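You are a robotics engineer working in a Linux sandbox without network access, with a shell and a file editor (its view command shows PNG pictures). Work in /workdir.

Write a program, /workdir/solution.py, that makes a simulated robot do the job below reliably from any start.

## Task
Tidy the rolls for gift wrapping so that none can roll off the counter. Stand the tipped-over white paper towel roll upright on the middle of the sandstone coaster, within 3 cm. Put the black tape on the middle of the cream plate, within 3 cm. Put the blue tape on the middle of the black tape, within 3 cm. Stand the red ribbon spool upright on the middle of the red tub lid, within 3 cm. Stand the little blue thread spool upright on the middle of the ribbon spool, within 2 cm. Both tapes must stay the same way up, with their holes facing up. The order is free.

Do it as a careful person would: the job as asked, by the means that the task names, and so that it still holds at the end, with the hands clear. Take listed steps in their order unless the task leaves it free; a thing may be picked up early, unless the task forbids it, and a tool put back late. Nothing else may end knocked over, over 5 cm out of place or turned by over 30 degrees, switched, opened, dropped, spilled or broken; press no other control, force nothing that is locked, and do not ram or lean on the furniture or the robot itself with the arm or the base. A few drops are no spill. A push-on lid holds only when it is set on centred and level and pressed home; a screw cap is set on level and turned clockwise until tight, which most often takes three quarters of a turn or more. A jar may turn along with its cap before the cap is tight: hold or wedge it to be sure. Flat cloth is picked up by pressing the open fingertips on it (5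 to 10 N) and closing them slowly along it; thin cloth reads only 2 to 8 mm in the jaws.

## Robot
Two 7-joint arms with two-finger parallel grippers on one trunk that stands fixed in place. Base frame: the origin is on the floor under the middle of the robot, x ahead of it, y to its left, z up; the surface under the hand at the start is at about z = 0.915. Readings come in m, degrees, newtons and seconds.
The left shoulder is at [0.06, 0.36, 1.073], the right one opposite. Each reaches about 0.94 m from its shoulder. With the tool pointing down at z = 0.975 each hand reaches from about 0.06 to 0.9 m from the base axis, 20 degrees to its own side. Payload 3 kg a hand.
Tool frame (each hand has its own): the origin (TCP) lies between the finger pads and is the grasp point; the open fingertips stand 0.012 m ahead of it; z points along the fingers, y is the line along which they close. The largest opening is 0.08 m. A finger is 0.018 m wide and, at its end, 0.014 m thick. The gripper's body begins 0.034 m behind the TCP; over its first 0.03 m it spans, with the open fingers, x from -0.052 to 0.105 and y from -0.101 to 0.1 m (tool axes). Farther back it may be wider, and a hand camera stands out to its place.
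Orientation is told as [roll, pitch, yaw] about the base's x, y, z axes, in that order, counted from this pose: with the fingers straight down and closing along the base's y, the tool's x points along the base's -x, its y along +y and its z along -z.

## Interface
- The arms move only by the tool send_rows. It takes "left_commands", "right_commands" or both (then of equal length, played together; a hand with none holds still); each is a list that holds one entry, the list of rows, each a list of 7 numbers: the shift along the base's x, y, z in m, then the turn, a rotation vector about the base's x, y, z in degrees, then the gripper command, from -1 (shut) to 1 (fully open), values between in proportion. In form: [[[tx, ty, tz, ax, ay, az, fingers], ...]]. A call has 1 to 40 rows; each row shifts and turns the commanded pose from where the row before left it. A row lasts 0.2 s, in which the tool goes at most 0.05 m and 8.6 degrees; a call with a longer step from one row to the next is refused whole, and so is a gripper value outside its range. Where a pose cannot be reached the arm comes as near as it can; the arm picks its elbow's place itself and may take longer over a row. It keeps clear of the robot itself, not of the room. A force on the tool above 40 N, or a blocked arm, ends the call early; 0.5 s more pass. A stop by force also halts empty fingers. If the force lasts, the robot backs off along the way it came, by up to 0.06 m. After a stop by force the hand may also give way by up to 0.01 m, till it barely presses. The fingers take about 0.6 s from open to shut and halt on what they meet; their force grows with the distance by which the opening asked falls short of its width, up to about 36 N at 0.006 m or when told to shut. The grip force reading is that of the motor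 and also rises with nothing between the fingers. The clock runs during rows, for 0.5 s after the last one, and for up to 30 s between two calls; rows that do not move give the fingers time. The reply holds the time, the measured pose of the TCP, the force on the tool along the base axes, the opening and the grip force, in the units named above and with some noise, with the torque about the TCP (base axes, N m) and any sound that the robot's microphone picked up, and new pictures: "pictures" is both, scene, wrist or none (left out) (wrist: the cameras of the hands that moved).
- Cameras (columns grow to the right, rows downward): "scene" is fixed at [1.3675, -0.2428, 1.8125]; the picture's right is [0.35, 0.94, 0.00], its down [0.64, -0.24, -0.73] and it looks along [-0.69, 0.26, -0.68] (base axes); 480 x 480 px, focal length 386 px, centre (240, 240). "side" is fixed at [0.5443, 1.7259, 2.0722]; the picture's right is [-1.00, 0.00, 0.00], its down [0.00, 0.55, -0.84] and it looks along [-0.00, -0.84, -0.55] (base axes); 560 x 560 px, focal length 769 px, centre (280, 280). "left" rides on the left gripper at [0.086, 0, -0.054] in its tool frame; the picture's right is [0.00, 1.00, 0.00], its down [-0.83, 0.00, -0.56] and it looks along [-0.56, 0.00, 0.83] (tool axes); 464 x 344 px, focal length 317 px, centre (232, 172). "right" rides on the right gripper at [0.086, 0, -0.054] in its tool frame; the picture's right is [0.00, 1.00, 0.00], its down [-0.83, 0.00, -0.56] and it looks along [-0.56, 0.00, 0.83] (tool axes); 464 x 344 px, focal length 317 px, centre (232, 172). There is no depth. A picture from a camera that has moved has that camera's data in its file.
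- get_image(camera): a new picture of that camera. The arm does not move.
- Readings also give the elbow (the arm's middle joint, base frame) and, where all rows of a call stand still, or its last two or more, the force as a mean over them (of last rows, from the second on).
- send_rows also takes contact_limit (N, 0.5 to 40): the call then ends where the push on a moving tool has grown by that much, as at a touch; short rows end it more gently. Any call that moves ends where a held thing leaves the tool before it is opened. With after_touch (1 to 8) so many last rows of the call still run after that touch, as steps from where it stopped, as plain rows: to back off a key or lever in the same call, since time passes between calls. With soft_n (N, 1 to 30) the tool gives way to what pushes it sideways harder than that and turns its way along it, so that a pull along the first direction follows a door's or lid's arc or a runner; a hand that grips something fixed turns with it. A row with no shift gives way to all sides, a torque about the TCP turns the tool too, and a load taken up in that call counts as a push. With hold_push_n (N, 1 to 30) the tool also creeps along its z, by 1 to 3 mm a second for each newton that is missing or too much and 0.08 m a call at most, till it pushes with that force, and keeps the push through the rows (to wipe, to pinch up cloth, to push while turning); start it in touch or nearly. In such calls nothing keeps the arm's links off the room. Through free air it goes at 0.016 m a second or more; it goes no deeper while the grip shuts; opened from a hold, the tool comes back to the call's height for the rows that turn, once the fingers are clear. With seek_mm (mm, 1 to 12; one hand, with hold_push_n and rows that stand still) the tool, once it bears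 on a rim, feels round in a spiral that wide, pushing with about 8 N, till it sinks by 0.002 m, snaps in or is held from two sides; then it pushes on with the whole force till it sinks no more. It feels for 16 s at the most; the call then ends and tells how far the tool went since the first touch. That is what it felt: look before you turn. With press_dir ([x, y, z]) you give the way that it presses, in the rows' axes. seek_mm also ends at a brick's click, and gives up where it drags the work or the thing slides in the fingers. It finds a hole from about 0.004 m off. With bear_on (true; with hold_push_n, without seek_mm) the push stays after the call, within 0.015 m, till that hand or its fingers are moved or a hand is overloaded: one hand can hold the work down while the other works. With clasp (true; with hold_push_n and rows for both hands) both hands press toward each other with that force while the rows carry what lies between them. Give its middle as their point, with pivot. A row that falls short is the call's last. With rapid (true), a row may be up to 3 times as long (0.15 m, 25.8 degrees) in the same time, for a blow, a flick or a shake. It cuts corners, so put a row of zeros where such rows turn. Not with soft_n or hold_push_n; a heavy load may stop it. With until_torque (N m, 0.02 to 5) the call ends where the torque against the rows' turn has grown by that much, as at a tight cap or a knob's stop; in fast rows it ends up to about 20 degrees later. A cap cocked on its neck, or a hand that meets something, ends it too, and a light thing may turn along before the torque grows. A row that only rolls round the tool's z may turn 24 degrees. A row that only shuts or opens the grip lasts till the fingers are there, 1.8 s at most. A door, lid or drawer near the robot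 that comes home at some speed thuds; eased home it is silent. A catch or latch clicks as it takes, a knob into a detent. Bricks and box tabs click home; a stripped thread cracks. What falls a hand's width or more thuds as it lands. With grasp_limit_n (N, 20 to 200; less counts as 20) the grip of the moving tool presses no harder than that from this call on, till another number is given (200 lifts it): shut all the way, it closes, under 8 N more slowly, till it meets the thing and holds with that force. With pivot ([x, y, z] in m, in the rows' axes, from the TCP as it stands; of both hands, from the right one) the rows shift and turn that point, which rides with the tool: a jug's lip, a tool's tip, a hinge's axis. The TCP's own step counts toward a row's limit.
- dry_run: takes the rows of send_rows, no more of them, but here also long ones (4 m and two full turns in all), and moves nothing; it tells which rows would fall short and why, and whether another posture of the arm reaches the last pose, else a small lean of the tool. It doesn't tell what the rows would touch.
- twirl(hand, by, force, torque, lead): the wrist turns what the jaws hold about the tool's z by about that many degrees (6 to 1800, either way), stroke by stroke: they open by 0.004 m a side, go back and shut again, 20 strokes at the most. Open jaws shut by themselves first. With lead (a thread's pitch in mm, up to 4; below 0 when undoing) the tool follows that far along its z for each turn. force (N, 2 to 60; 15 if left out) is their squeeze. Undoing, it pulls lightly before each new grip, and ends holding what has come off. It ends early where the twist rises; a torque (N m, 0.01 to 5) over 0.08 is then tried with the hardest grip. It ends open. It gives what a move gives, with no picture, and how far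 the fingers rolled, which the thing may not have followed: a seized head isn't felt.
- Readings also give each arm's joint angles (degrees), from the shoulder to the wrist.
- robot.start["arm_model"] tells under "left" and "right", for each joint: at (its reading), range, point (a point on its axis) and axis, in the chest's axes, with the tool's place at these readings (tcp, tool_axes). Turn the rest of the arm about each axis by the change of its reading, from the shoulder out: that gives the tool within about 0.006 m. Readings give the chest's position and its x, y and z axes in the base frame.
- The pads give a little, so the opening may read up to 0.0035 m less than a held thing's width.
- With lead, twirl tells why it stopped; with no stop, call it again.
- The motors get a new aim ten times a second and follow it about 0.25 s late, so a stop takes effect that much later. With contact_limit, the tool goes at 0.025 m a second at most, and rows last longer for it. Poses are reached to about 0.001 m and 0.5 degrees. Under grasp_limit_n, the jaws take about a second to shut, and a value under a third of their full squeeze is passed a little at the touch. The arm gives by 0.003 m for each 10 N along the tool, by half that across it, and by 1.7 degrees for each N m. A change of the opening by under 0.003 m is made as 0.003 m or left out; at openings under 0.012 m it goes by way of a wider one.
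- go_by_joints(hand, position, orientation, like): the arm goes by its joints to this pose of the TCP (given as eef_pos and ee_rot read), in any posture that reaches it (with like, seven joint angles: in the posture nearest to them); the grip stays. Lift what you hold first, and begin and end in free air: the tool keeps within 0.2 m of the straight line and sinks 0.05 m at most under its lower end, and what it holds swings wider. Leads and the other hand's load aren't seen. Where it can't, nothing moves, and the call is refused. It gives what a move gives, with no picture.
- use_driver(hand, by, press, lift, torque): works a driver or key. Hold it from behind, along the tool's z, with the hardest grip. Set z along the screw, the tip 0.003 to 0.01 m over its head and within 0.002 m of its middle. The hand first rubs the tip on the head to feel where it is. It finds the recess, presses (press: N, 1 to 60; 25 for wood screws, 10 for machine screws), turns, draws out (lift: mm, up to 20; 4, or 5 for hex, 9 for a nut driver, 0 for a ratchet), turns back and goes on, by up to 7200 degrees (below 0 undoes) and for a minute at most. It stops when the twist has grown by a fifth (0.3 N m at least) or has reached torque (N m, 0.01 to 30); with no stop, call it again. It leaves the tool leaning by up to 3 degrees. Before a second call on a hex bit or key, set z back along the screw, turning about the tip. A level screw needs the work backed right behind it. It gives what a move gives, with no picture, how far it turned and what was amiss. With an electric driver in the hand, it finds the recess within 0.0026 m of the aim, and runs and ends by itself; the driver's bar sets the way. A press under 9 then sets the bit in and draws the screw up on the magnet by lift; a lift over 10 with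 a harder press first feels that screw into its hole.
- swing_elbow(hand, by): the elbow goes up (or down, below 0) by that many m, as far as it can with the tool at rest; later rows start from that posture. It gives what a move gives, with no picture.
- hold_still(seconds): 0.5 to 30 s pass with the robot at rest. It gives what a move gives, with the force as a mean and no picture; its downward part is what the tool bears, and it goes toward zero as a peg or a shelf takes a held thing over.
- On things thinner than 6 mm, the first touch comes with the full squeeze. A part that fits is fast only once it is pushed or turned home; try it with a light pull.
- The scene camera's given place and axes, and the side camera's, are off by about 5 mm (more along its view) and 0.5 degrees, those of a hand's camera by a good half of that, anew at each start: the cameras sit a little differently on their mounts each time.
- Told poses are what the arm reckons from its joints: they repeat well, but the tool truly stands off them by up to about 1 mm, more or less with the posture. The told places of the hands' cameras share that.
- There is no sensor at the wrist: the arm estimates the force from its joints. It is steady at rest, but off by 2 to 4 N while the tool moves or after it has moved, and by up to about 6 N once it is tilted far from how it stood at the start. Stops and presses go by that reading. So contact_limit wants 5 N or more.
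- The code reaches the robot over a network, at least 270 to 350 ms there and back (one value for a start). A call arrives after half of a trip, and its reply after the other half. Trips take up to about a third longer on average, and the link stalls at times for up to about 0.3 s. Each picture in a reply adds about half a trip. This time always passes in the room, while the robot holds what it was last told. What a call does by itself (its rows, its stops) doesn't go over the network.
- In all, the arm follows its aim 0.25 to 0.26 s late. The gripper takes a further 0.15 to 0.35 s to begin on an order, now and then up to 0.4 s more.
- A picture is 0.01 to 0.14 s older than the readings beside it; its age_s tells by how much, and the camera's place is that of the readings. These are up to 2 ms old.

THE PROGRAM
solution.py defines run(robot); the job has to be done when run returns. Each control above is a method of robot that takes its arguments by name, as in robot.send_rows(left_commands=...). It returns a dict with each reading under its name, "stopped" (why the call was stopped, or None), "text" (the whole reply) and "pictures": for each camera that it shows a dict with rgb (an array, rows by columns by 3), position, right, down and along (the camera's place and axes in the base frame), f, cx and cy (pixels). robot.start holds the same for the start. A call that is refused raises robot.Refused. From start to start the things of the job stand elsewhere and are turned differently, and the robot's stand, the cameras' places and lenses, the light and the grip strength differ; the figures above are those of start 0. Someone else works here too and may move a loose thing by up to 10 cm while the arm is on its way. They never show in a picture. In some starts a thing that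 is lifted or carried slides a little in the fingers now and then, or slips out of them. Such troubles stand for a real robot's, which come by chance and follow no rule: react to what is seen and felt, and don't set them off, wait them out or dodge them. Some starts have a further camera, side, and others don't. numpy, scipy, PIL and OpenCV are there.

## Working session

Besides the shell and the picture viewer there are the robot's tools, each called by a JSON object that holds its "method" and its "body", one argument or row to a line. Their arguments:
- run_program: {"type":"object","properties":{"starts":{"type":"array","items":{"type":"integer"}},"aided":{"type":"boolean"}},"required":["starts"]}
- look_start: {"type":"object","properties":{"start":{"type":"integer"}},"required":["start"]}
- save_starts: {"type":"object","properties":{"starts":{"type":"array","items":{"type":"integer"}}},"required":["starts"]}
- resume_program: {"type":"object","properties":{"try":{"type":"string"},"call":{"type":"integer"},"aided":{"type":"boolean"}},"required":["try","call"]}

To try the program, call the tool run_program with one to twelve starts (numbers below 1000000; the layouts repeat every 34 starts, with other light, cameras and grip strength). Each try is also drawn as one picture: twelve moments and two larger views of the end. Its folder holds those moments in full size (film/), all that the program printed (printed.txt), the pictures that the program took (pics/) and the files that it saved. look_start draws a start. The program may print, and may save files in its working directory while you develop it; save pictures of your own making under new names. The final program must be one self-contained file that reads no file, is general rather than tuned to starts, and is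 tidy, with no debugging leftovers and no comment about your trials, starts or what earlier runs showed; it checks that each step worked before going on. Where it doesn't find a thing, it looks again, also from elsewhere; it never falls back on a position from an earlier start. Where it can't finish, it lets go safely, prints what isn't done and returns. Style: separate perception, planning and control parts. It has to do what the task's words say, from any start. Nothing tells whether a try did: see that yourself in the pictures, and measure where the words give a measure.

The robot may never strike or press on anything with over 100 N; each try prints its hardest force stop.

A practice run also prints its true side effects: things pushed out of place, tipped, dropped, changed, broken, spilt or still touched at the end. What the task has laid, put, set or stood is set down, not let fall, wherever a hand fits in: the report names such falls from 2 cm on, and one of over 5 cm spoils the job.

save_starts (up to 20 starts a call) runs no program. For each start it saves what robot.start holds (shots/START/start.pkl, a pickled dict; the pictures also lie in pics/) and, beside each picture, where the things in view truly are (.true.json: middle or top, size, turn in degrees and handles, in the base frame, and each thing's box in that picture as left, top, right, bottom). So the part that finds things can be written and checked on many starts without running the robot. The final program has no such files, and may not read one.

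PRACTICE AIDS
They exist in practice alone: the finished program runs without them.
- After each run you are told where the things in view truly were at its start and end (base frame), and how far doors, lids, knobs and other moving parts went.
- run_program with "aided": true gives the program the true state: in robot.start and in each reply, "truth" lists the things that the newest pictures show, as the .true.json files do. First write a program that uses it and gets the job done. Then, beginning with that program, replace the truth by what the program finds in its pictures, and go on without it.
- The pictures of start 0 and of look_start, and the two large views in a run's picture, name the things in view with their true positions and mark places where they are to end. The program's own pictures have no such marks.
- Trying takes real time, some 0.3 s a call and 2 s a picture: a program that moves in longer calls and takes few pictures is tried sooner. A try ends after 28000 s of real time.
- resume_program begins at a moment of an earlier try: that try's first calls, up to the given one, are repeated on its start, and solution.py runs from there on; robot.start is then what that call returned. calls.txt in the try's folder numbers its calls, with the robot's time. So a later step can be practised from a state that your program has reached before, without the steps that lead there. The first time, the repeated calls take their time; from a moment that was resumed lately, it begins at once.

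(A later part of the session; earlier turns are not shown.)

{"method": "run_program", "body": {
  "starts": [125,129,130,131,132,133,134,135,138,139,140,156],
  "aided": true
}}

```text
start 125: the program ran to its end; ended at 373 s after 201 calls; force stops 0; side effects: none; picture: runs/017_start125/film.png
truly, at the start (base frame, m): paper towel roll middle [0.919, -0.428, 0.951], turned 76.0 degrees; sandstone coaster middle [0.7, -0.309, 0.918], turned 87.0 degrees; duct tape middle [0.56, -0.071, 0.939], turned -97.0 degrees; side plate middle [0.488, 0.132, 0.924], turned 176.0 degrees; masking tape middle [0.55, 0.347, 0.927], turned -157.0 degrees; ribbon spool middle [0.493, 0.534, 0.935], turned -54.0 degrees; food tub lid middle [0.872, 0.464, 1.013], turned -179.0 degrees; thread spool middle [0.668, 0.429, 0.931], turned -57.0 degrees; gift box lid middle [0.742, 0.009, 1.174], turned -72.0 degrees; pink gift box middle [0.742, 0.009, 1.118], turned -72.0 degrees; gift box lid middle [0.738, 0.005, 1.038], turned -81.0 degrees; pink gift box middle [0.738, 0.005, 0.981], turned -81.0 degrees; ribbed tumbler middle [0.7, -0.438, 0.989], turned -14.0 degrees; cake candles pack middle [0.906, -0.04, 1.008], turned -84.0 degrees; treat bags pack middle [0.955, -0.07, 1.02], turned -76.0 degrees
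truly, at the end (base frame, m): paper towel roll middle [0.696, -0.307, 1.062], turned 0.0 degrees; sandstone coaster middle [0.7, -0.309, 0.918], turned 87.0 degrees; duct tape middle [0.487, 0.133, 0.946], turned -65.0 degrees; side plate middle [0.488, 0.132, 0.924], turned 176.0 degrees; masking tape middle [0.486, 0.135, 0.982], turned -172.0 degrees; ribbon spool middle [0.873, 0.464, 1.038], turned -144.0 degrees; food tub lid middle [0.872, 0.464, 1.013], turned -179.0 degrees; thread spool middle [0.871, 0.464, 1.074], turned -42.0 degrees; ribbed tumbler middle [0.455, -0.735, 1.001], turned -47.0 degrees
Done: the black tape upright on the middle of the plate
Done: the blue tape upright on the middle of the black tape
Done: the ribbon spool upright on the middle of the tub lid
Done: the thread spool upright on the middle of the ribbon spool
Done: the paper towel roll upright on the middle of the coaster

start 129: the program ran to its end; ended at 448 s after 222 calls; force stops 0; side effects: ribbon spool tipped; picture: runs/017_start129/film.png
truly, at the start (base frame, m): paper towel roll middle [0.819, -0.378, 0.951], turned 76.0 degrees; sandstone coaster middle [0.631, -0.096, 0.918], turned 116.0 degrees; duct tape middle [0.439, -0.141, 0.939], turned -63.0 degrees; side plate middle [0.458, 0.1, 0.924], turned -178.0 degrees; masking tape middle [0.584, 0.384, 0.927], turned -139.0 degrees; ribbon spool middle [0.341, 0.407, 0.935], turned -42.0 degrees; food tub lid middle [0.792, 0.535, 1.013], turned -158.0 degrees; thread spool middle [0.341, 0.542, 0.931], turned -154.0 degrees; gift box lid middle [0.642, 0.059, 1.174], turned -72.0 degrees; pink gift box middle [0.642, 0.059, 1.118], turned -72.0 degrees; gift box lid middle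 [0.638, 0.055, 1.038], turned -81.0 degrees; pink gift box middle [0.638, 0.055, 0.981], turned -81.0 degrees; cake candles pack middle [0.806, 0.01, 1.008], turned -84.0 degrees; treat bags pack middle [0.855, -0.02, 1.02], turned -76.0 degrees; food tub middle [0.792, 0.535, 0.961], turned -158.0 degrees; ribbed tumbler middle [0.6, -0.388, 0.989], turned -14.0 degrees
truly, at the end (base frame, m): paper towel roll middle [0.63, -0.097, 1.062], turned 45.0 degrees; sandstone coaster middle [0.631, -0.096, 0.918], turned 116.0 degrees; duct tape middle [0.458, 0.101, 0.945], turned -12.0 degrees; side plate middle [0.458, 0.1, 0.924], turned -178.0 degrees; masking tape middle [0.46, 0.1, 0.982], turned -174.0 degrees; ribbon spool middle [0.793, 0.536, 1.038], turned -164.0 degrees; food tub lid middle [0.792, 0.535, 1.013], turned -158.0 degrees; thread spool middle [0.794, 0.536, 1.074], turned 116.0 degrees; ribbed tumbler middle [0.355, -0.685, 1.001], turned -47.0 degrees; ribbed tumbler middle [0.6, -0.388, 0.989], turned -14.0 degrees
truly, parts that move: outlet test button slides from 0 (shut) to 2 (open) mm: -0 at the start, -0 to -0 on the way, -0 at the end; outlet reset button slides from 0 (shut) to 4 (open) mm: 0 at the start, 0 to 0 on the way, 0 at the end
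196 s: the ribbon spool slipped
Done: the black tape upright on the middle of the plate
Done: the blue tape upright on the middle of the black tape
Done: the ribbon spool upright on the middle of the tub lid
Done: the thread spool upright on the middle of the ribbon spool
Done: the paper towel roll upright on the middle of the coaster

start 130: the program ran to its end; ended at 383 s after 201 calls; force stops 0; side effects: none; picture: runs/017_start130/film.png
truly, at the start (base frame, m): paper towel roll middle [0.819, -0.428, 0.951], turned 76.0 degrees; sandstone coaster middle [0.598, -0.16, 0.918], turned -12.0 degrees; duct tape middle [0.433, -0.257, 0.939], turned -126.0 degrees; side plate middle [0.419, 0.106, 0.924], turned -98.0 degrees; masking tape middle [0.639, 0.213, 0.927], turned -83.0 degrees; ribbon spool middle [0.337, 0.311, 0.935], turned 129.0 degrees; food tub lid middle [0.78, 0.537, 1.013], turned 141.0 degrees; thread spool middle [0.436, 0.428, 0.931], turned 166.0 degrees; gift box lid middle [0.642, 0.009, 1.174], turned -72.0 degrees; pink gift box middle [0.642, 0.009, 1.118], turned -72.0 degrees; gift box lid middle [0.638, 0.005, 1.038], turned -81.0 degrees; pink gift box middle [0.638, 0.005, 0.981], turned -81.0 degrees; ribbed tumbler middle [0.6, -0.438, 0.989], turned -14.0 degrees; cake candles pack middle [0.806, -0.04, 1.008], turned -84.0 degrees; treat bags pack middle [0.855, -0.07, 1.02], turned -76.0 degrees; balloons pack middle [0.82, 0.22, 1.024], turned -100.0 degrees
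truly, at the end (base frame, m): paper towel roll middle [0.596, -0.161, 1.062], turned 29.0 degrees; sandstone coaster middle [0.598, -0.16, 0.918], turned -12.0 degrees; duct tape middle [0.419, 0.106, 0.945], turned -63.0 degrees; side plate middle [0.419, 0.106, 0.924], turned -98.0 degrees; masking tape middle [0.422, 0.109, 0.982], turned -97.0 degrees; ribbon spool middle [0.779, 0.537, 1.038], turned 68.0 degrees; food tub lid middle [0.78, 0.537, 1.013], turned 141.0 degrees; thread spool middle [0.781, 0.538, 1.074], turned -180.0 degrees; ribbed tumbler middle [0.355, -0.735, 1.001], turned -47.0 degrees; ribbed tumbler middle [0.6, -0.438, 0.989], turned -14.0 degrees
Done: the black tape upright on the middle of the plate
Done: the blue tape upright on the middle of the black tape
Done: the ribbon spool upright on the middle of the tub lid
Done: the thread spool upright on the middle of the ribbon spool
Done: the paper towel roll upright on the middle of the coaster

start 131: the program ran to its end; ended at 395 s after 201 calls; force stops 0; side effects: none; picture: runs/017_start131/film.png
truly, at the start (base frame, m): paper towel roll middle [0.869, -0.428, 0.951], turned 76.0 degrees; sandstone coaster middle [0.47, -0.415, 0.918], turned -27.0 degrees; duct tape middle [0.643, -0.236, 0.939], turned 39.0 degrees; side plate middle [0.48, 0.08, 0.924], turned -90.0 degrees; masking tape middle [0.592, 0.295, 0.927], turned -48.0 degrees; ribbon spool middle [0.406, 0.288, 0.935], turned -40.0 degrees; food tub lid middle [0.809, 0.451, 1.013], turned -134.0 degrees; thread spool middle [0.415, 0.47, 0.931], turned -161.0 degrees; gift box lid middle [0.692, 0.009, 1.174], turned -72.0 degrees; pink gift box middle [0.692, 0.009, 1.118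], turned -72.0 degrees; gift box lid middle [0.688, 0.005, 1.038], turned -81.0 degrees; pink gift box middle [0.688, 0.005, 0.981], turned -81.0 degrees; balloons pack middle [0.87, 0.22, 1.024], turned -100.0 degrees; food tub middle [0.809, 0.451, 0.961], turned -134.0 degrees; cake candles pack middle [0.856, -0.04, 1.008], turned -84.0 degrees; ribbed tumbler middle [0.65, -0.438, 0.989], turned -14.0 degrees
truly, at the end (base frame, m): paper towel roll middle [0.47, -0.418, 1.062], turned 30.0 degrees; sandstone coaster middle [0.47, -0.415, 0.918], turned -27.0 degrees; duct tape middle [0.479, 0.078, 0.946], turned 80.0 degrees; side plate middle [0.48, 0.08, 0.924], turned -90.0 degrees; masking tape middle [0.479, 0.077, 0.982], turned -77.0 degrees; ribbon spool middle [0.811, 0.451, 1.038], turned -99.0 degrees; food tub lid middle [0.809, 0.451, 1.013], turned -134.0 degrees; thread spool middle [0.813, 0.452, 1.074], turned 108.0 degrees; ribbed tumbler middle [0.405, -0.735, 1.001], turned -47.0 degrees
Done: the black tape upright on the middle of the plate
Done: the blue tape upright on the middle of the black tape
Done: the ribbon spool upright on the middle of the tub lid
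Done: the thread spool upright on the middle of the ribbon spool
Done: the paper towel roll upright on the middle of the coaster

start 132: the program ran to its end; ended at 418 s after 213 calls; force stops 0; side effects: none; picture: runs/017_start132/film.png
truly, at the start (base frame, m): paper towel roll middle [0.869, -0.428, 0.951], turned 76.0 degrees; sandstone coaster middle [0.493, -0.378, 0.918], turned 179.0 degrees; duct tape middle [0.577, -0.184, 0.939], turned 34.0 degrees; side plate middle [0.449, 0.074, 0.924], turned 160.0 degrees; masking tape middle [0.552, 0.317, 0.927], turned 174.0 degrees; ribbon spool middle [0.382, 0.502, 0.935], turned 83.0 degrees; food tub lid middle [0.838, 0.46, 1.013], turned 57.0 degrees; thread spool middle [0.548, 0.425, 0.931], turned -58.0 degrees; gift box lid middle [0.692, 0.009, 1.174], turned -72.0 degrees; pink gift box middle [0.692, 0.009, 1.118], turned -72.0 degrees; gift box lid middle [0.688, 0.005, 1.038], turned -81.0 degrees; pink gift box middle [0.688, 0.005, 0.981], turned -81.0 degrees; cake candles pack middle [0.856, -0.04, 1.008], turned -84.0 degrees; treat bags pack middle [0.905, -0.07, 1.02], turned -76.0 degrees; ribbed tumbler middle [0.65, -0.438, 0.989], turned -14.0 degrees; streamers pack middle [0.907, 0.09, 1.036], turned -90.0 degrees
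truly, at the end (base frame, m): paper towel roll middle [0.495, -0.38, 1.062], turned 29.0 degrees; sandstone coaster middle [0.493, -0.378, 0.918], turned 179.0 degrees; duct tape middle [0.45, 0.075, 0.946], turned 95.0 degrees; side plate middle [0.449, 0.074, 0.924], turned 160.0 degrees; masking tape middle [0.45, 0.076, 0.982], turned 143.0 degrees; ribbon spool middle [0.84, 0.461, 1.038], turned 157.0 degrees; food tub lid middle [0.838, 0.46, 1.013], turned 57.0 degrees; thread spool middle [0.838, 0.462, 1.074], turned -41.0 degrees; ribbed tumbler middle [0.405, -0.735, 1.001], turned -47.0 degrees
66 s: the black tape is not where it was
Done: the black tape upright on the middle of the plate
Done: the blue tape upright on the middle of the black tape
Done: the ribbon spool upright on the middle of the tub lid
Done: the thread spool upright on the middle of the ribbon spool
Done: the paper towel roll upright on the middle of the coaster

start 133: the program ran to its end; ended at 542 s after 280 calls; force stops 2, the hardest at 112 N; side effects: none; picture: runs/017_start133/film.png
truly, at the start (base frame, m): paper towel roll middle [0.819, -0.428, 0.951], turned 76.0 degrees; sandstone coaster middle [0.624, -0.19, 0.918], turned 154.0 degrees; duct tape middle [0.39, -0.291, 0.939], turned -124.0 degrees; side plate middle [0.375, 0.03, 0.924], turned -2.0 degrees; masking tape middle [0.625, 0.19, 0.927], turned -54.0 degrees; ribbon spool middle [0.433, 0.393, 0.935], turned -47.0 degrees; food tub lid middle [0.821, 0.477, 1.013], turned -148.0 degrees; thread spool middle [0.319, 0.535, 0.931], turned -15.0 degrees; gift box lid middle [0.642, 0.009, 1.174], turned -72.0 degrees; pink gift box middle [0.642, 0.009, 1.118], turned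 -72.0 degrees; gift box lid middle [0.638, 0.005, 1.038], turned -81.0 degrees; pink gift box middle [0.638, 0.005, 0.981], turned -81.0 degrees; cake candles pack middle [0.806, -0.04, 1.008], turned -84.0 degrees; balloons pack middle [0.82, 0.22, 1.024], turned -100.0 degrees; treat bags pack middle [0.855, -0.07, 1.02], turned -76.0 degrees; ribbed tumbler middle [0.6, -0.438, 0.989], turned -14.0 degrees
truly, at the end (base frame, m): paper towel roll middle [0.608, -0.205, 1.062], turned 14.0 degrees; sandstone coaster middle [0.605, -0.206, 0.918], turned 157.0 degrees; duct tape middle [0.378, 0.03, 0.946], turned -100.0 degrees; side plate middle [0.375, 0.03, 0.924], turned -2.0 degrees; masking tape middle [0.378, 0.031, 0.983], turned -100.0 degrees; ribbon spool middle [0.821, 0.477, 1.038], turned -107.0 degrees; food tub lid middle [0.821, 0.477, 1.013], turned -148.0 degrees; thread spool middle [0.822, 0.482, 1.074], turned -121.0 degrees; ribbed tumbler middle [0.355, -0.735, 1.001], turned -47.0 degrees; ribbed tumbler middle [0.6, -0.438, 0.989], turned -14.0 degrees
66 s: the black tape is not where it was
362 s: the right hand did not arrive (stopped in row 9 (right hand): the force on the tool passed its limit at 93 N (the readings are from after the stop); the commanded pose is now the measured one)
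393 s: the right hand did not arrive (stopped in row 4 (right hand): the force on the tool passed its limit at 112 N (the readings are from after the stop); the commanded pose is now the measured one)
Done: the black tape upright on the middle of the plate
Done: the blue tape upright on the middle of the black tape
Done: the ribbon spool upright on the middle of the tub lid
Done: the thread spool upright on the middle of the ribbon spool
Done: the paper towel roll upright on the middle of the coaster

start 134: the program ran to its end; ended at 416 s after 211 calls; force stops 0; side effects: none; picture: runs/017_start134/film.png
truly, at the start (base frame, m): paper towel roll middle [0.769, -0.428, 0.951], turned 76.0 degrees; sandstone coaster middle [0.6, -0.254, 0.918], turned 81.0 degrees; duct tape middle [0.418, -0.246, 0.939], turned 71.0 degrees; side plate middle [0.311, 0.135, 0.924], turned 90.0 degrees; masking tape middle [0.485, 0.447, 0.927], turned 177.0 degrees; ribbon spool middle [0.354, 0.488, 0.935], turned 78.0 degrees; food tub lid middle [0.733, 0.462, 1.013], turned -130.0 degrees; thread spool middle [0.311, 0.313, 0.931], turned -103.0 degrees; gift box lid middle [0.592, 0.009, 1.174], turned -72.0 degrees; pink gift box middle [0.592, 0.009, 1.118], turned -72.0 degrees; gift box lid middle [0.588, 0.005, 1.038], turned -81.0 degrees; pink gift box middle [0.588, 0.005, 0.981], turned -81.0 degrees; cake candles pack middle [0.756, -0.04, 1.008], turned -84.0 degrees; treat bags pack middle [0.805, -0.07, 1.02], turned -76.0 degrees; food tub middle [0.733, 0.462, 0.961], turned -130.0 degrees; paper straws pack middle [0.87, -0.055, 1.041], turned -94.0 degrees
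truly, at the end (base frame, m): paper towel roll middle [0.597, -0.253, 1.062], turned 2.0 degrees; sandstone coaster middle [0.6, -0.254, 0.918], turned 81.0 degrees; duct tape middle [0.31, 0.136, 0.946], turned 162.0 degrees; side plate middle [0.311, 0.135, 0.924], turned 90.0 degrees; masking tape middle [0.309, 0.137, 0.982], turned 147.0 degrees; ribbon spool middle [0.734, 0.461, 1.038], turned 17.0 degrees; food tub lid middle [0.733, 0.462, 1.013], turned -130.0 degrees; thread spool middle [0.734, 0.463, 1.074], turned -13.0 degrees; ribbed tumbler middle [0.55, -0.438, 0.989], turned -14.0 degrees; ribbed tumbler middle [0.305, -0.735, 1.001], turned -47.0 degrees
truly, parts that move: outlet reset button slides from 0 (shut) to 4 (open) mm: 0 at the start, 0 to 0 on the way, 0 at the end
165 s: the ribbon spool is not where it was
Done: the black tape upright on the middle of the plate
Done: the blue tape upright on the middle of the black tape
Done: the ribbon spool upright on the middle of the tub lid
Done: the thread spool upright on the middle of the ribbon spool
Done: the paper towel roll upright on the middle of the coaster

start 135: the program ran to its end; ended at 397 s after 213 calls; force stops 0; side effects: none; picture: runs/017_start135/film.png
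truly, at the start (base frame, m): paper towel roll middle [0.769, -0.428, 0.951], turned 76.0 degrees; sandstone coaster middle [0.419, -0.463, 0.918], turned -92.0 degrees; duct tape middle [0.291, -0.259, 0.939], turned 173.0 degrees; side plate middle [0.322, 0.17, 0.924], turned -78.0 degrees; masking tape middle [0.516, 0.343, 0.927], turned 106.0 degrees; ribbon spool middle [0.384, 0.372, 0.935], turned 106.0 degrees; food tub lid middle [0.701, 0.451, 1.013], turned -81.0 degrees; thread spool middle [0.344, 0.446, 0.931], turned 1.0 degrees; gift box lid middle [0.592, 0.009, 1.174], turned -72.0 degrees; pink gift box middle [0.592, 0.009, 1.118], turned -72.0 degrees; gift box lid middle [0.588, 0.005, 1.038], turned -81.0 degrees; food tub middle [0.701, 0.451, 0.961], turned -81.0 degrees; balloons pack middle [0.77, 0.22, 1.024], turned -100.0 degrees; pink gift box middle [0.588, 0.005, 0.981], turned -81.0 degrees; party napkins pack middle [0.85, 0.195, 1.049], turned -82.0 degrees; cake candles pack middle [0.756, -0.04, 1.008], turned -84.0 degrees
truly, at the end (base frame, m): paper towel roll middle [0.419, -0.46, 1.062], turned -56.0 degrees; sandstone coaster middle [0.419, -0.463, 0.918], turned -92.0 degrees; duct tape middle [0.323, 0.169, 0.946], turned -37.0 degrees; side plate middle [0.322, 0.17, 0.924], turned -78.0 degrees; masking tape middle [0.322, 0.17, 0.982], turned 119.0 degrees; ribbon spool middle [0.701, 0.45, 1.038], turned 76.0 degrees; food tub lid middle [0.701, 0.451, 1.013], turned -81.0 degrees; thread spool middle [0.699, 0.451, 1.074], turned -60.0 degrees; ribbed tumbler middle [0.55, -0.438, 0.989], turned -14.0 degrees; ribbed tumbler middle [0.305, -0.735, 1.001], turned -47.0 degrees
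truly, parts that move: outlet reset button slides from 0 (shut) to 4 (open) mm: 0 at the start, 0 to 0 on the way, 0 at the end
120 s: the blue tape is not where it was
Done: the black tape upright on the middle of the plate
Done: the blue tape upright on the middle of the black tape
Done: the ribbon spool upright on the middle of the tub lid
Done: the thread spool upright on the middle of the ribbon spool
Done: the paper towel roll upright on the middle of the coaster

start 138: the program ran to its end; ended at 426 s after 202 calls; force stops 0; side effects: none; picture: runs/017_start138/film.png
truly, at the start (base frame, m): paper towel roll middle [0.819, -0.428, 0.951], turned 76.0 degrees; sandstone coaster middle [0.627, -0.259, 0.918], turned -42.0 degrees; duct tape middle [0.395, -0.214, 0.939], turned 66.0 degrees; side plate middle [0.433, 0.064, 0.924], turned -85.0 degrees; masking tape middle [0.604, 0.367, 0.927], turned -47.0 degrees; ribbon spool middle [0.422, 0.285, 0.935], turned 50.0 degrees; food tub lid middle [0.848, 0.442, 1.013], turned 88.0 degrees; thread spool middle [0.341, 0.536, 0.931], turned 30.0 degrees; gift box lid middle [0.642, 0.009, 1.174], turned -72.0 degrees; pink gift box middle [0.642, 0.009, 1.118], turned -72.0 degrees; gift box lid middle [0.638, 0.005, 1.038], turned -81.0 degrees; pink gift box middle [0.638, 0.005, 0.981], turned -81.0 degrees; cake candles pack middle [0.806, -0.04, 1.008], turned -84.0 degrees; treat bags pack middle [0.855, -0.07, 1.02], turned -76.0 degrees; ribbed tumbler middle [0.6, -0.438, 0.989], turned -14.0 degrees; balloons pack middle [0.82, 0.22, 1.024], turned -100.0 degrees
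truly, at the end (base frame, m): paper towel roll middle [0.627, -0.259, 1.062], turned -31.0 degrees; sandstone coaster middle [0.627, -0.259, 0.918], turned -42.0 degrees; duct tape middle [0.433, 0.063, 0.945], turned 127.0 degrees; side plate middle [0.433, 0.064, 0.924], turned -85.0 degrees; masking tape middle [0.434, 0.065, 0.982], turned -84.0 degrees; ribbon spool middle [0.849, 0.442, 1.038], turned 125.0 degrees; food tub lid middle [0.848, 0.442, 1.013], turned 88.0 degrees; thread spool middle [0.848, 0.443, 1.074], turned 150.0 degrees; ribbed tumbler middle [0.355, -0.735, 1.001], turned -47.0 degrees; ribbed tumbler middle [0.6, -0.438, 0.989], turned -14.0 degrees
Done: the black tape upright on the middle of the plate
Done: the blue tape upright on the middle of the black tape
Done: the ribbon spool upright on the middle of the tub lid
Done: the thread spool upright on the middle of the ribbon spool
Done: the paper towel roll upright on the middle of the coaster

start 139: the program ran to its end; ended at 393 s after 213 calls; force stops 0; side effects: none; picture: runs/017_start139/film.png
truly, at the start (base frame, m): paper towel roll middle [0.919, -0.428, 0.951], turned 76.0 degrees; sandstone coaster middle [0.724, -0.242, 0.918], turned 3.0 degrees; duct tape middle [0.539, -0.339, 0.939], turned 128.0 degrees; side plate middle [0.5, 0.067, 0.924], turned 91.0 degrees; masking tape middle [0.661, 0.25, 0.927], turned 179.0 degrees; ribbon spool middle [0.589, 0.524, 0.935], turned 69.0 degrees; food tub lid middle [0.902, 0.519, 1.013], turned 112.0 degrees; thread spool middle [0.502, 0.456, 0.931], turned -28.0 degrees; gift box lid middle [0.742, 0.009, 1.174], turned -72.0 degrees; pink gift box middle [0.742, 0.009, 1.118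], turned -72.0 degrees; gift box lid middle [0.738, 0.005, 1.038], turned -81.0 degrees; pink gift box middle [0.738, 0.005, 0.981], turned -81.0 degrees
truly, at the end (base frame, m): paper towel roll middle [0.722, -0.243, 1.062], turned 14.0 degrees; sandstone coaster middle [0.724, -0.242, 0.918], turned 3.0 degrees; duct tape middle [0.5, 0.067, 0.945], turned -172.0 degrees; side plate middle [0.5, 0.067, 0.924], turned 91.0 degrees; masking tape middle [0.5, 0.065, 0.982], turned 165.0 degrees; ribbon spool middle [0.902, 0.518, 1.038], turned -98.0 degrees; food tub lid middle [0.902, 0.519, 1.013], turned 112.0 degrees; thread spool middle [0.902, 0.519, 1.074], turned -133.0 degrees; ribbed tumbler middle [0.455, -0.735, 1.001], turned -47.0 degrees
162 s: the ribbon spool is not where it was
Done: the black tape upright on the middle of the plate
Done: the blue tape upright on the middle of the black tape
Done: the ribbon spool upright on the middle of the tub lid
Done: the thread spool upright on the middle of the ribbon spool
Done: the paper towel roll upright on the middle of the coaster

start 140: the program ran to its end; ended at 394 s after 213 calls; force stops 0; side effects: none; picture: runs/017_start140/film.png
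truly, at the start (base frame, m): paper towel roll middle [0.819, -0.528, 0.951], turned 76.0 degrees; sandstone coaster middle [0.47, -0.406, 0.918], turned -96.0 degrees; duct tape middle [0.396, -0.216, 0.939], turned -172.0 degrees; side plate middle [0.372, 0.001, 0.924], turned 78.0 degrees; masking tape middle [0.558, 0.272, 0.927], turned 134.0 degrees; ribbon spool middle [0.369, 0.253, 0.935], turned 26.0 degrees; food tub lid middle [0.768, 0.355, 1.013], turned 9.0 degrees; thread spool middle [0.368, 0.526, 0.931], turned -119.0 degrees; gift box lid middle [0.642, -0.091, 1.174], turned -72.0 degrees; pink gift box middle [0.642, -0.091, 1.118], turned -72.0 degrees; gift box lid middle [0.638, -0.095, 1.038], turned -81.0 degrees; pink gift box middle [0.638, -0.095, 0.981], turned -81.0 degrees; cake candles pack middle [0.806, -0.14, 1.008], turned -84.0 degrees; treat bags pack middle [0.855, -0.17, 1.02], turned -76.0 degrees; food tub middle [0.768, 0.355, 0.961], turned 9.0 degrees; streamers pack middle [0.857, -0.01, 1.036], turned -90.0 degrees
truly, at the end (base frame, m): paper towel roll middle [0.469, -0.408, 1.062], turned 28.0 degrees; sandstone coaster middle [0.47, -0.406, 0.918], turned -96.0 degrees; duct tape middle [0.372, -0.001, 0.946], turned -99.0 degrees; side plate middle [0.372, 0.001, 0.924], turned 78.0 degrees; masking tape middle [0.374, -0.003, 0.982], turned 105.0 degrees; ribbon spool middle [0.768, 0.353, 1.038], turned -19.0 degrees; food tub lid middle [0.768, 0.355, 1.013], turned 9.0 degrees; thread spool middle [0.767, 0.354, 1.074], turned -179.0 degrees; ribbed tumbler middle [0.6, -0.538, 0.989], turned -14.0 degrees
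63 s: the black tape is not where it was
Done: the black tape upright on the middle of the plate
Done: the blue tape upright on the middle of the black tape
Done: the ribbon spool upright on the middle of the tub lid
Done: the thread spool upright on the middle of the ribbon spool
Done: the paper towel roll upright on the middle of the coaster

start 156: the program ran to its end; ended at 377 s after 201 calls; force stops 0; side effects: none; picture: runs/017_start156/film.png
truly, at the start (base frame, m): paper towel roll middle [0.869, -0.478, 0.951], turned 76.0 degrees; sandstone coaster middle [0.57, -0.199, 0.918], turned -52.0 degrees; duct tape middle [0.48, -0.424, 0.939], turned -90.0 degrees; side plate middle [0.449, 0.041, 0.924], turned -69.0 degrees; masking tape middle [0.668, 0.13, 0.927], turned 6.0 degrees; ribbon spool middle [0.636, 0.397, 0.935], turned -71.0 degrees; food tub lid middle [0.826, 0.425, 1.013], turned 11.0 degrees; thread spool middle [0.424, 0.419, 0.931], turned -104.0 degrees; gift box lid middle [0.692, -0.041, 1.174], turned -72.0 degrees; pink gift box middle [0.692, -0.041, 1.118], turned -72.0 degrees; gift box lid middle [0.688, -0.045, 1.038], turned -81.0 degrees; pink gift box middle [0.688, -0.045, 0.981], turned -81.0 degrees; balloons pack middle [0.87, 0.17, 1.024], turned -100.0 degrees; food tub middle [0.826, 0.425, 0.961], turned 11.0 degrees; ribbed tumbler middle [0.65, -0.488, 0.989], turned -14.0 degrees; cake candles pack middle [0.856, -0.09, 1.008], turned -84.0 degrees
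truly, at the end (base frame, m): paper towel roll middle [0.569, -0.197, 1.062], turned 43.0 degrees; sandstone coaster middle [0.57, -0.199, 0.918], turned -52.0 degrees; duct tape middle [0.449, 0.041, 0.945], turned -15.0 degrees; side plate middle [0.449, 0.041, 0.924], turned -69.0 degrees; masking tape middle [0.448, 0.043, 0.982], turned -41.0 degrees; ribbon spool middle [0.826, 0.425, 1.038], turned -72.0 degrees; food tub lid middle [0.826, 0.425, 1.013], turned 11.0 degrees; thread spool middle [0.826, 0.425, 1.074], turned -178.0 degrees
Done: the black tape upright on the middle of the plate
Done: the blue tape upright on the middle of the black tape
Done: the ribbon spool upright on the middle of the tub lid
Done: the thread spool upright on the middle of the ribbon spool
Done: the paper towel roll upright on the middle of the coaster
```

```bash
cd /workdir; sed -n '/attempt paper/,$p' runs/017_start133/log.txt | cut -c1-210 | head -64
```

```text
 297.4 attempt paper towel roll
 303.9   #157 send r 16 (400 -519 1361) (-0 10 0) q (-2 -20 -15 94 -9 115 -19) F (1 -0 -2) w 54.0/0 
 305.1   #158 swin r 0 (400 -519 1361) (-0 10 0) q (-2 -20 -15 94 -9 115 -19) F (1 -0 -2) w 54.0/0 
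 309.6   #159 send l 18 (400 521 1360) (0 10 0) q (-10 -20 -9 94 -7 115 -21) F (1 -1 -0) w 59.4/0 
 310.8   #160 swin l 0 (400 520 1360) (0 10 -0) q (-10 -20 -9 94 -7 115 -21) F (1 -1 0) w 59.4/0 
 310.8   transfer paper towel roll (622 -190 922) -> <plan 12 right g(819 -427 956)(0 -6 -14) r(617 -193 1062)(-0 84 -149)> 7.1s
 310.8 pick right paper towel roll 
 321.9   #161 send r 12 (801 -424 1126) (0 -6 -14) q (1 34 -9 64 5 76 7) F (0 -0 -2) w 79.9/0 
 321.9   track paper towel roll [ri162 sc163 si164] -> <paper towel roll (819 -427 950) l90 b166 q0.87 w1.13 err(0 1 -1) t90> 0.4s
 326.8   #165 send r 8 (814 -425 1015) (-0 -6 -14) q (1 39 -9 72 5 64 7) F (0 -1 -1) w 79.9/0 
 326.8   track paper towel roll [ri166 sc167 si168] -> <paper towel roll (819 -427 950) l90 b166 q0.85 w0.99 err(0 1 -1) t90> 0.4s
 329.6   #169 send r 1 (815 -425 1007) (-0 -6 -14) q (1 39 -9 73 5 63 7) F (1 -1 -1) w 79.9/0 
 333.0   #170 send r 13 (820 -426 958) (-0 -6 -14) q (2 42 -10 75 7 57 6) F (0 -1 -2) w 79.9/0 
 334.7   #171 send r 1 (820 -427 957) (0 -6 -14) q (2 43 -10 74 7 58 5) F (1 -1 -2) w 54.4/30 
 336.3   #172 send r 4 (819 -427 1006) (0 -6 -14) q (2 40 -10 72 6 63 6) F (0 0 -3) w 54.4/30 
 336.3 line_up right coaster
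 336.3   best_release right -> [7.27 <(616 -193 1062)(3 84 -147)>] 6.5s
 350.1   #173 send r 32 (615 -195 1112) (5 84 -145) q (6 -9 8 139 152 37 22) F (0 2 -1) w 54.4/31 
 350.1   viewpoint left coaster -> <(695 -58 1284)(23 20 178)> 0.3s
 357.0   #174 send l 28 (694 -59 1284) (22 20 178) q (24 25 11 63 6 65 -155) F (-0 0 1) w 59.4/0 
 357.0   in_hand right [le175 ri176 sc177 si178] -> <paper towel roll (537 -241 1196) l60 b-149 q1.00 w0.00 err(-84 -50 87) t179> 0.2s
 361.7   #179 send r 13 (682 -156 1053) (177 77 28) q (5 13 9 132 162 69 8) F (2 4 -2) w 54.4/30 stopped in row 9 (right hand): the force on the tool passed its limit 
 361.7 SETBACK in line_up the right hand did not arrive (stopped in row 9 (right hand): the force on the tool passed its limit at 93 N (the readings are from after the stop); the commanded pose is now the measu
 362.7   #180 send r 1 (682 -156 1053) (177 77 28) q (5 13 9 132 162 69 8) F (0 3 -3) w 54.4/30 
 362.7 put_aside right
 369.3   #181 send l 28 (400 520 1360) (-0 10 0) q (-10 -20 -9 94 -7 115 -21) F (2 -0 2) w 59.4/0 
 370.4   #182 swin l 0 (400 520 1360) (-0 10 0) q (-10 -20 -9 94 -7 115 -21) F (3 0 2) w 59.4/0 
 370.4   best_release right -> [7.41 <(457 -284 935)(0 24 -119)>] 5.4s
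 380.5   #183 send r 19 (456 -284 984) (0 24 -119) q (-5 -23 13 159 44 36 92) F (1 1 1) w 54.4/30 
 380.5   in_hand right [le184 ri185 sc186 si187] -> <paper towel roll (441 -312 1109) l36 b-119 q1.00 w0.00 err(-23 -42 132) t101> 0.2s
 385.8   #188 send r 12 (447 -302 985) (0 -12 -119) q (-41 -26 53 148 13 56 119) F (-1 1 -0) w 54.4/31 
 385.8   in_hand right [le189 ri190 sc191 si192] -> <paper towel roll (466 -266 1117) l3 b-122 q1.00 w0.00 err(15 28 145) t81> 0.2s
 389.1   #193 send r 2 (447 -301 974) (0 -15 -119) q (-48 -27 61 148 13 57 119) F (0 -0 -1) w 54.0/30 
 389.1   in_hand right [le194 ri195 sc196 si197] -> <paper towel roll (487 -230 1131) l12 b60 q1.00 w0.00 err(35 63 169) t85> 0.2s
 392.8   #198 send r 4 (450 -302 954) (1 -6 -119) q (-48 -27 60 152 25 48 110) F (0 -1 -1) w 54.4/31 stopped in row 4 (right hand): the force on the tool passed its limit 
 392.8 SETBACK in put_aside the right hand did not arrive (stopped in row 4 (right hand): the force on the tool passed its limit at 112 N (the readings are from after the stop); the commanded pose is now the me
 393.8   #199 send r 1 (450 -302 954) (1 -6 -119) q (-48 -27 60 152 25 48 110) F (1 -1 -2) w 54.4/31 
 393.8 lower_anywhere right
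 395.0   #200 send r 23 (450 -302 954) (1 -6 -119) q (-48 -27 60 152 25 48 110) F (1 -1 -3) w 54.4/31 stopped in row 2 (right hand): the force on the tool changed by as muc
 395.0 let_go right <paper towel roll (475 -253 1122) l2 b71 q1.00 w0.00 err(21 41 171) t90>
 396.8   #201 send r 1 (450 -302 954) (1 -6 -119) q (-48 -27 60 152 25 48 110) F (1 -1 -3) w 79.9/0 
 397.8   #202 send r 1 (451 -300 968) (1 -6 -119) q (-46 -29 58 151 25 51 109) F (1 -1 -4) w 79.9/0 
 399.4   #203 send r 4 (452 -296 1013) (1 -6 -119) q (-44 -34 53 148 25 59 109) F (0 -0 -3) w 79.9/0 
 399.4 attempt paper towel roll
 399.4 find_again paper towel roll
 399.4   viewpoint right paper towel roll -> <(422 -260 1281)(20 22 -86)> 0.2s
 403.9   #204 send r 17 (422 -260 1281) (20 22 -86) q (-27 -50 20 134 41 81 76) F (1 -0 -1) w 79.9/0 
 403.9   viewpoint right paper towel roll -> <(423 -464 1337)(0 -19 76)> 0.2s
 410.3   #206 send r 24 (425 -464 1336) (0 -19 76) q (6 -29 -22 108 9 100 -88) F (0 0 -1) w 79.9/0 
 410.3   find paper towel roll [ri205 ri207] -> <paper towel roll (453 -292 950) l90 b62 q1.00 w1.42 err(-0 1 -1) t90> 0.3s
 410.3   look_closely paper towel roll [ri205 ri207] -> None 0.1s
 414.5   #208 send r 12 (399 -520 1360) (0 10 -0) q (-12 -20 -8 94 -6 114 -21) F (1 -0 -3) w 79.9/0 
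 415.6   #209 swin r 0 (400 -520 1360) (0 10 0) q (-12 -20 -8 94 -6 114 -21) F (1 -0 -3) w 79.9/0 
 415.6   transfer paper towel roll (622 -190 922) -> <plan 11 right g(462 -274 956)(-0 6 62) r(617 -193 1082)(0 -84 32)> 10.9s
 415.6 pick right paper towel roll 
 430.2   #210 send r 10 (471 -258 1125) (0 6 62) q (10 -21 6 132 -2 73 -46) F (0 -1 -1) w 79.9/0 
 430.2   track paper towel roll [ri211 sc212 si213] -> <paper towel roll (452 -291 950) l90 b62 q0.98 w1.35 err(-1 2 -1) t90> 0.3s
 435.3   #214 send r 8 (465 -268 1016) (0 6 62) q (9 -17 5 145 -3 56 -46) F (-0 -0 -2) w 79.9/0 
 435.3   track paper towel roll [ri215 sc216 si217] -> <paper towel roll (452 -291 950) l90 b62 q0.99 w1.10 err(-1 2 -1) t90> 0.4s
 438.1   #218 send r 1 (463 -269 1007) (0 6 62) q (9 -16 5 146 -4 55 -45) F (-0 -1 -0) w 79.9/0 
 441.5   #219 send r 13 (461 -274 957) (0 6 62) q (8 -11 5 149 -5 46 -45) F (2 -0 -2) w 79.9/0 
 443.7   #220 send r 1 (461 -274 957) (0 6 62) q (9 -11 5 149 -5 46 -45) F (2 -0 -2) w 54.7/28 
 445.3   #221 send r 4 (461 -274 1006) (0 6 62) q (9 -17 5 146 -4 54 -46) F (0 -0 -4) w 54.7/29 
 445.3 line_up right coaster
```

```bash
cd /workdir && sed -n '/attempt ribbon/,/attempt thread/p' runs/017_start129/log.txt | cut -c1-190 | head -60
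```

```text
 147.3 attempt ribbon spool
 152.8   #84 send r 18 (399 -521 1360) (0 10 0) q (-5 -20 -13 94 -8 115 -19) F (0 0 0) w 54.0/0 
 153.9   #85 swin r 0 (400 -520 1359) (0 10 0) q (-5 -20 -13 94 -8 115 -19) F (-1 2 -1) w 54.0/0 
 157.6   #86 send l 14 (400 520 1360) (-0 10 -0) q (-11 -20 -9 94 -6 114 -22) F (1 -1 0) w 54.0/0 
 158.7   #87 swin l 0 (400 520 1360) (-0 10 -0) q (-11 -20 -8 94 -6 115 -21) F (1 -0 0) w 54.0/0 
 158.7   transfer ribbon spool (793 535 1018) -> <plan 13 left g(341 407 937)(-0 24 -10) r(793 535 1041)(0 24 -100)> 14.8s
 158.7 pick left ribbon spool 
 176.4   #88 send l 10 (381 399 1029) (0 24 -10) q (-6 -22 2 146 -5 80 -12) F (2 -0 3) w 80.0/0 
 176.4   track ribbon spool [le89] -> <ribbon spool (341 408 935) l0 b0 q0.99 w0.84 err(-0 1 0) t0> 0.0s
 178.5   #90 send l 4 (359 405 979) (-0 24 -10) q (-6 -22 1 153 -6 71 -13) F (2 -1 2) w 80.0/0 
 178.5   track ribbon spool [le91] -> <ribbon spool (341 408 935) l0 b0 q0.99 w0.84 err(-0 1 0) t0> 0.0s
 180.0   #92 send l 1 (356 405 971) (0 24 -10) q (-6 -21 2 154 -6 70 -12) F (0 -0 2) w 80.0/0 
 182.8   #93 send l 10 (340 409 938) (0 24 -10) q (-7 -20 1 159 -7 64 -12) F (1 0 2) w 80.0/0 
 184.9   #94 send l 1 (340 408 939) (0 24 -10) q (-7 -20 1 159 -7 64 -12) F (0 1 2) w 59.8/37 
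 186.5   #95 send l 4 (341 408 987) (0 24 -10) q (-6 -26 1 156 -6 74 -13) F (2 1 0) w 59.8/37 
 186.5 line_up left tub lid
 186.5   best_release left -> [8.60 <(794 536 1042)(0 24 -100)>] 6.5s
 195.9   #96 send l 22 (539 463 1075) (-0 24 -44) q (-5 -1 -1 118 -18 80 -44) F (1 -1 2) w 9.7/0 stopped in row 11 (left hand): the held thing left the tool; the comma
 195.9 SETBACK in line_up the ribbon spool slipped
 196.9   #97 send l 1 (539 464 1075) (-0 24 -44) q (-5 -1 -1 118 -18 80 -44) F (2 -1 1) w 0.0/27 
 196.9 give_up_load left
 196.9 let_go left <ribbon spool (539 463 935) l1 b13 q0.99 w0.84 err(-18 55 0) t180>
 198.7   #98 send l 1 (539 463 1075) (-0 24 -44) q (-5 -1 -1 118 -18 80 -44) F (1 -1 1) w 79.6/0 
 199.7   #99 send l 1 (543 460 1087) (-0 24 -44) q (-4 -1 -0 116 -18 82 -44) F (2 2 1) w 79.6/0 
 201.3   #100 send l 4 (557 447 1130) (-0 24 -44) q (-4 0 0 108 -17 88 -44) F (2 1 3) w 79.6/0 
 202.7   #101 send l 3 (574 430 1184) (-0 24 -44) q (-2 3 2 97 -17 97 -44) F (1 2 1) w 79.6/0 
 202.7 attempt ribbon spool
 202.7 find_again ribbon spool
 202.7   viewpoint left ribbon spool -> <(460 518 1289)(-0 12 -35)> 0.2s
 205.0   #102 send l 6 (460 519 1290) (-0 12 -35) q (-9 -16 -6 103 -11 101 -51) F (2 1 1) w 79.6/0 
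 205.0   viewpoint left ribbon spool -> <(580 344 1282)(-21 21 176)> 0.3s
 211.1   #104 send l 22 (579 344 1280) (-21 21 175) q (16 -19 -6 115 -27 67 -164) F (1 0 1) w 79.6/0 
 211.1   find ribbon spool [le103 le105] -> <ribbon spool (558 408 935) l0 b0 q0.77 w1.20 err(1 0 0) t180> 0.1s
 211.1   look_closely ribbon spool [le103 le105] -> None 0.1s
 217.8   #106 send l 26 (400 520 1362) (0 10 0) q (-15 -20 -6 94 -6 115 -22) F (1 -0 1) w 79.6/0 
 219.0   #107 swin l 0 (400 521 1361) (0 10 0) q (-15 -19 -6 94 -6 115 -22) F (1 0 1) w 79.6/0 
 219.0   transfer ribbon spool (793 535 1018) -> <plan 10 left g(558 408 937)(0 0 -10) r(793 535 1041)(0 0 5)> 0.6s
 219.0 pick left ribbon spool 
 222.5   #108 send l 10 (557 409 1038) (0 0 -10) q (-7 -6 2 131 0 55 -16) F (1 0 -0) w 79.6/0 
 222.5   track ribbon spool [le109] -> <ribbon spool (558 408 935) l0 b0 q0.75 w0.60 err(1 0 0) t180> 0.0s
 224.5   #110 send l 4 (558 409 982) (0 -0 -10) q (-7 -1 2 134 0 47 -16) F (2 -0 3) w 79.6/0 
 224.5   track ribbon spool [le111] -> <ribbon spool (558 408 935) l0 b0 q0.78 w0.63 err(1 0 0) t180> 0.0s
 226.1   #112 send l 1 (558 408 975) (0 -0 -10) q (-7 -1 2 135 0 46 -16) F (2 0 2) w 79.6/0 
 228.9   #113 send l 10 (557 409 937) (0 -0 -10) q (-7 3 2 136 -0 40 -16) F (1 -0 2) w 79.6/0 
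 230.8   #114 send l 1 (557 409 938) (-0 0 -10) q (-7 3 2 136 0 40 -16) F (1 -1 1) w 59.5/37 
 232.4   #115 send l 4 (557 409 988) (-0 0 -10) q (-7 -2 1 134 0 48 -16) F (1 1 1) w 59.5/37 
 232.4 line_up left tub lid
 232.4   best_release left -> [7.00 <(793 535 1041)(-0 0 5)>] 1.1s
 237.3   #116 send l 14 (793 535 1090) (0 0 5) q (-12 43 -3 52 2 86 -9) F (-0 -1 1) w 59.5/37 
 237.3   viewpoint right tub lid -> <(569 128 1346)(0 -24 61)> 0.2s
 242.0   #117 send r 18 (567 128 1347) (-0 -24 61) q (29 20 18 59 0 78 -16) F (-0 2 -0) w 54.0/0 
 242.0   track tub lid [le118 ri119 sc120 si121] -> <tub lid (793 536 1012) l0 b0 q0.95 w1.97 err(1 1 -1) t0> 0.1s
 246.4   #122 send l 8 (793 536 1058) (-0 -0 5) q (-12 42 -3 59 2 79 -9) F (1 -2 -0) w 59.5/37 
 246.4   track tub lid [le123 ri124 sc125 si126] -> <tub lid (793 536 1012) l0 b0 q0.99 w1.84 err(1 1 -1) t0> 0.1s
 246.4 set_down left (793 535 1018)
 250.7   #127 send l 9 (793 536 1040) (-0 -0 5) q (-12 42 -3 61 2 77 -9) F (1 -1 1) w 59.5/37 stopped in row 7 (left hand): the force on the tool changed by as much
 250.7 let_go left <ribbon spool (793 535 1038) l0 b-175 q0.78 w0.63 err(0 -2 0) t180>
 252.1   #128 send l 1 (793 536 1040) (-0 -0 5) q (-12 42 -3 61 2 77 -9) F (1 -1 1) w 80.0/0 
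 253.1   #129 send l 1 (793 536 1053) (-0 -0 5) q (-12 42 -3 59 2 79 -9) F (1 -2 0) w 80.0/0 
 254.8   #130 send l 4 (793 536 1100) (-0 -0 5) q (-12 43 -3 50 2 86 -9) F (1 -2 1) w 80.0/0 
```

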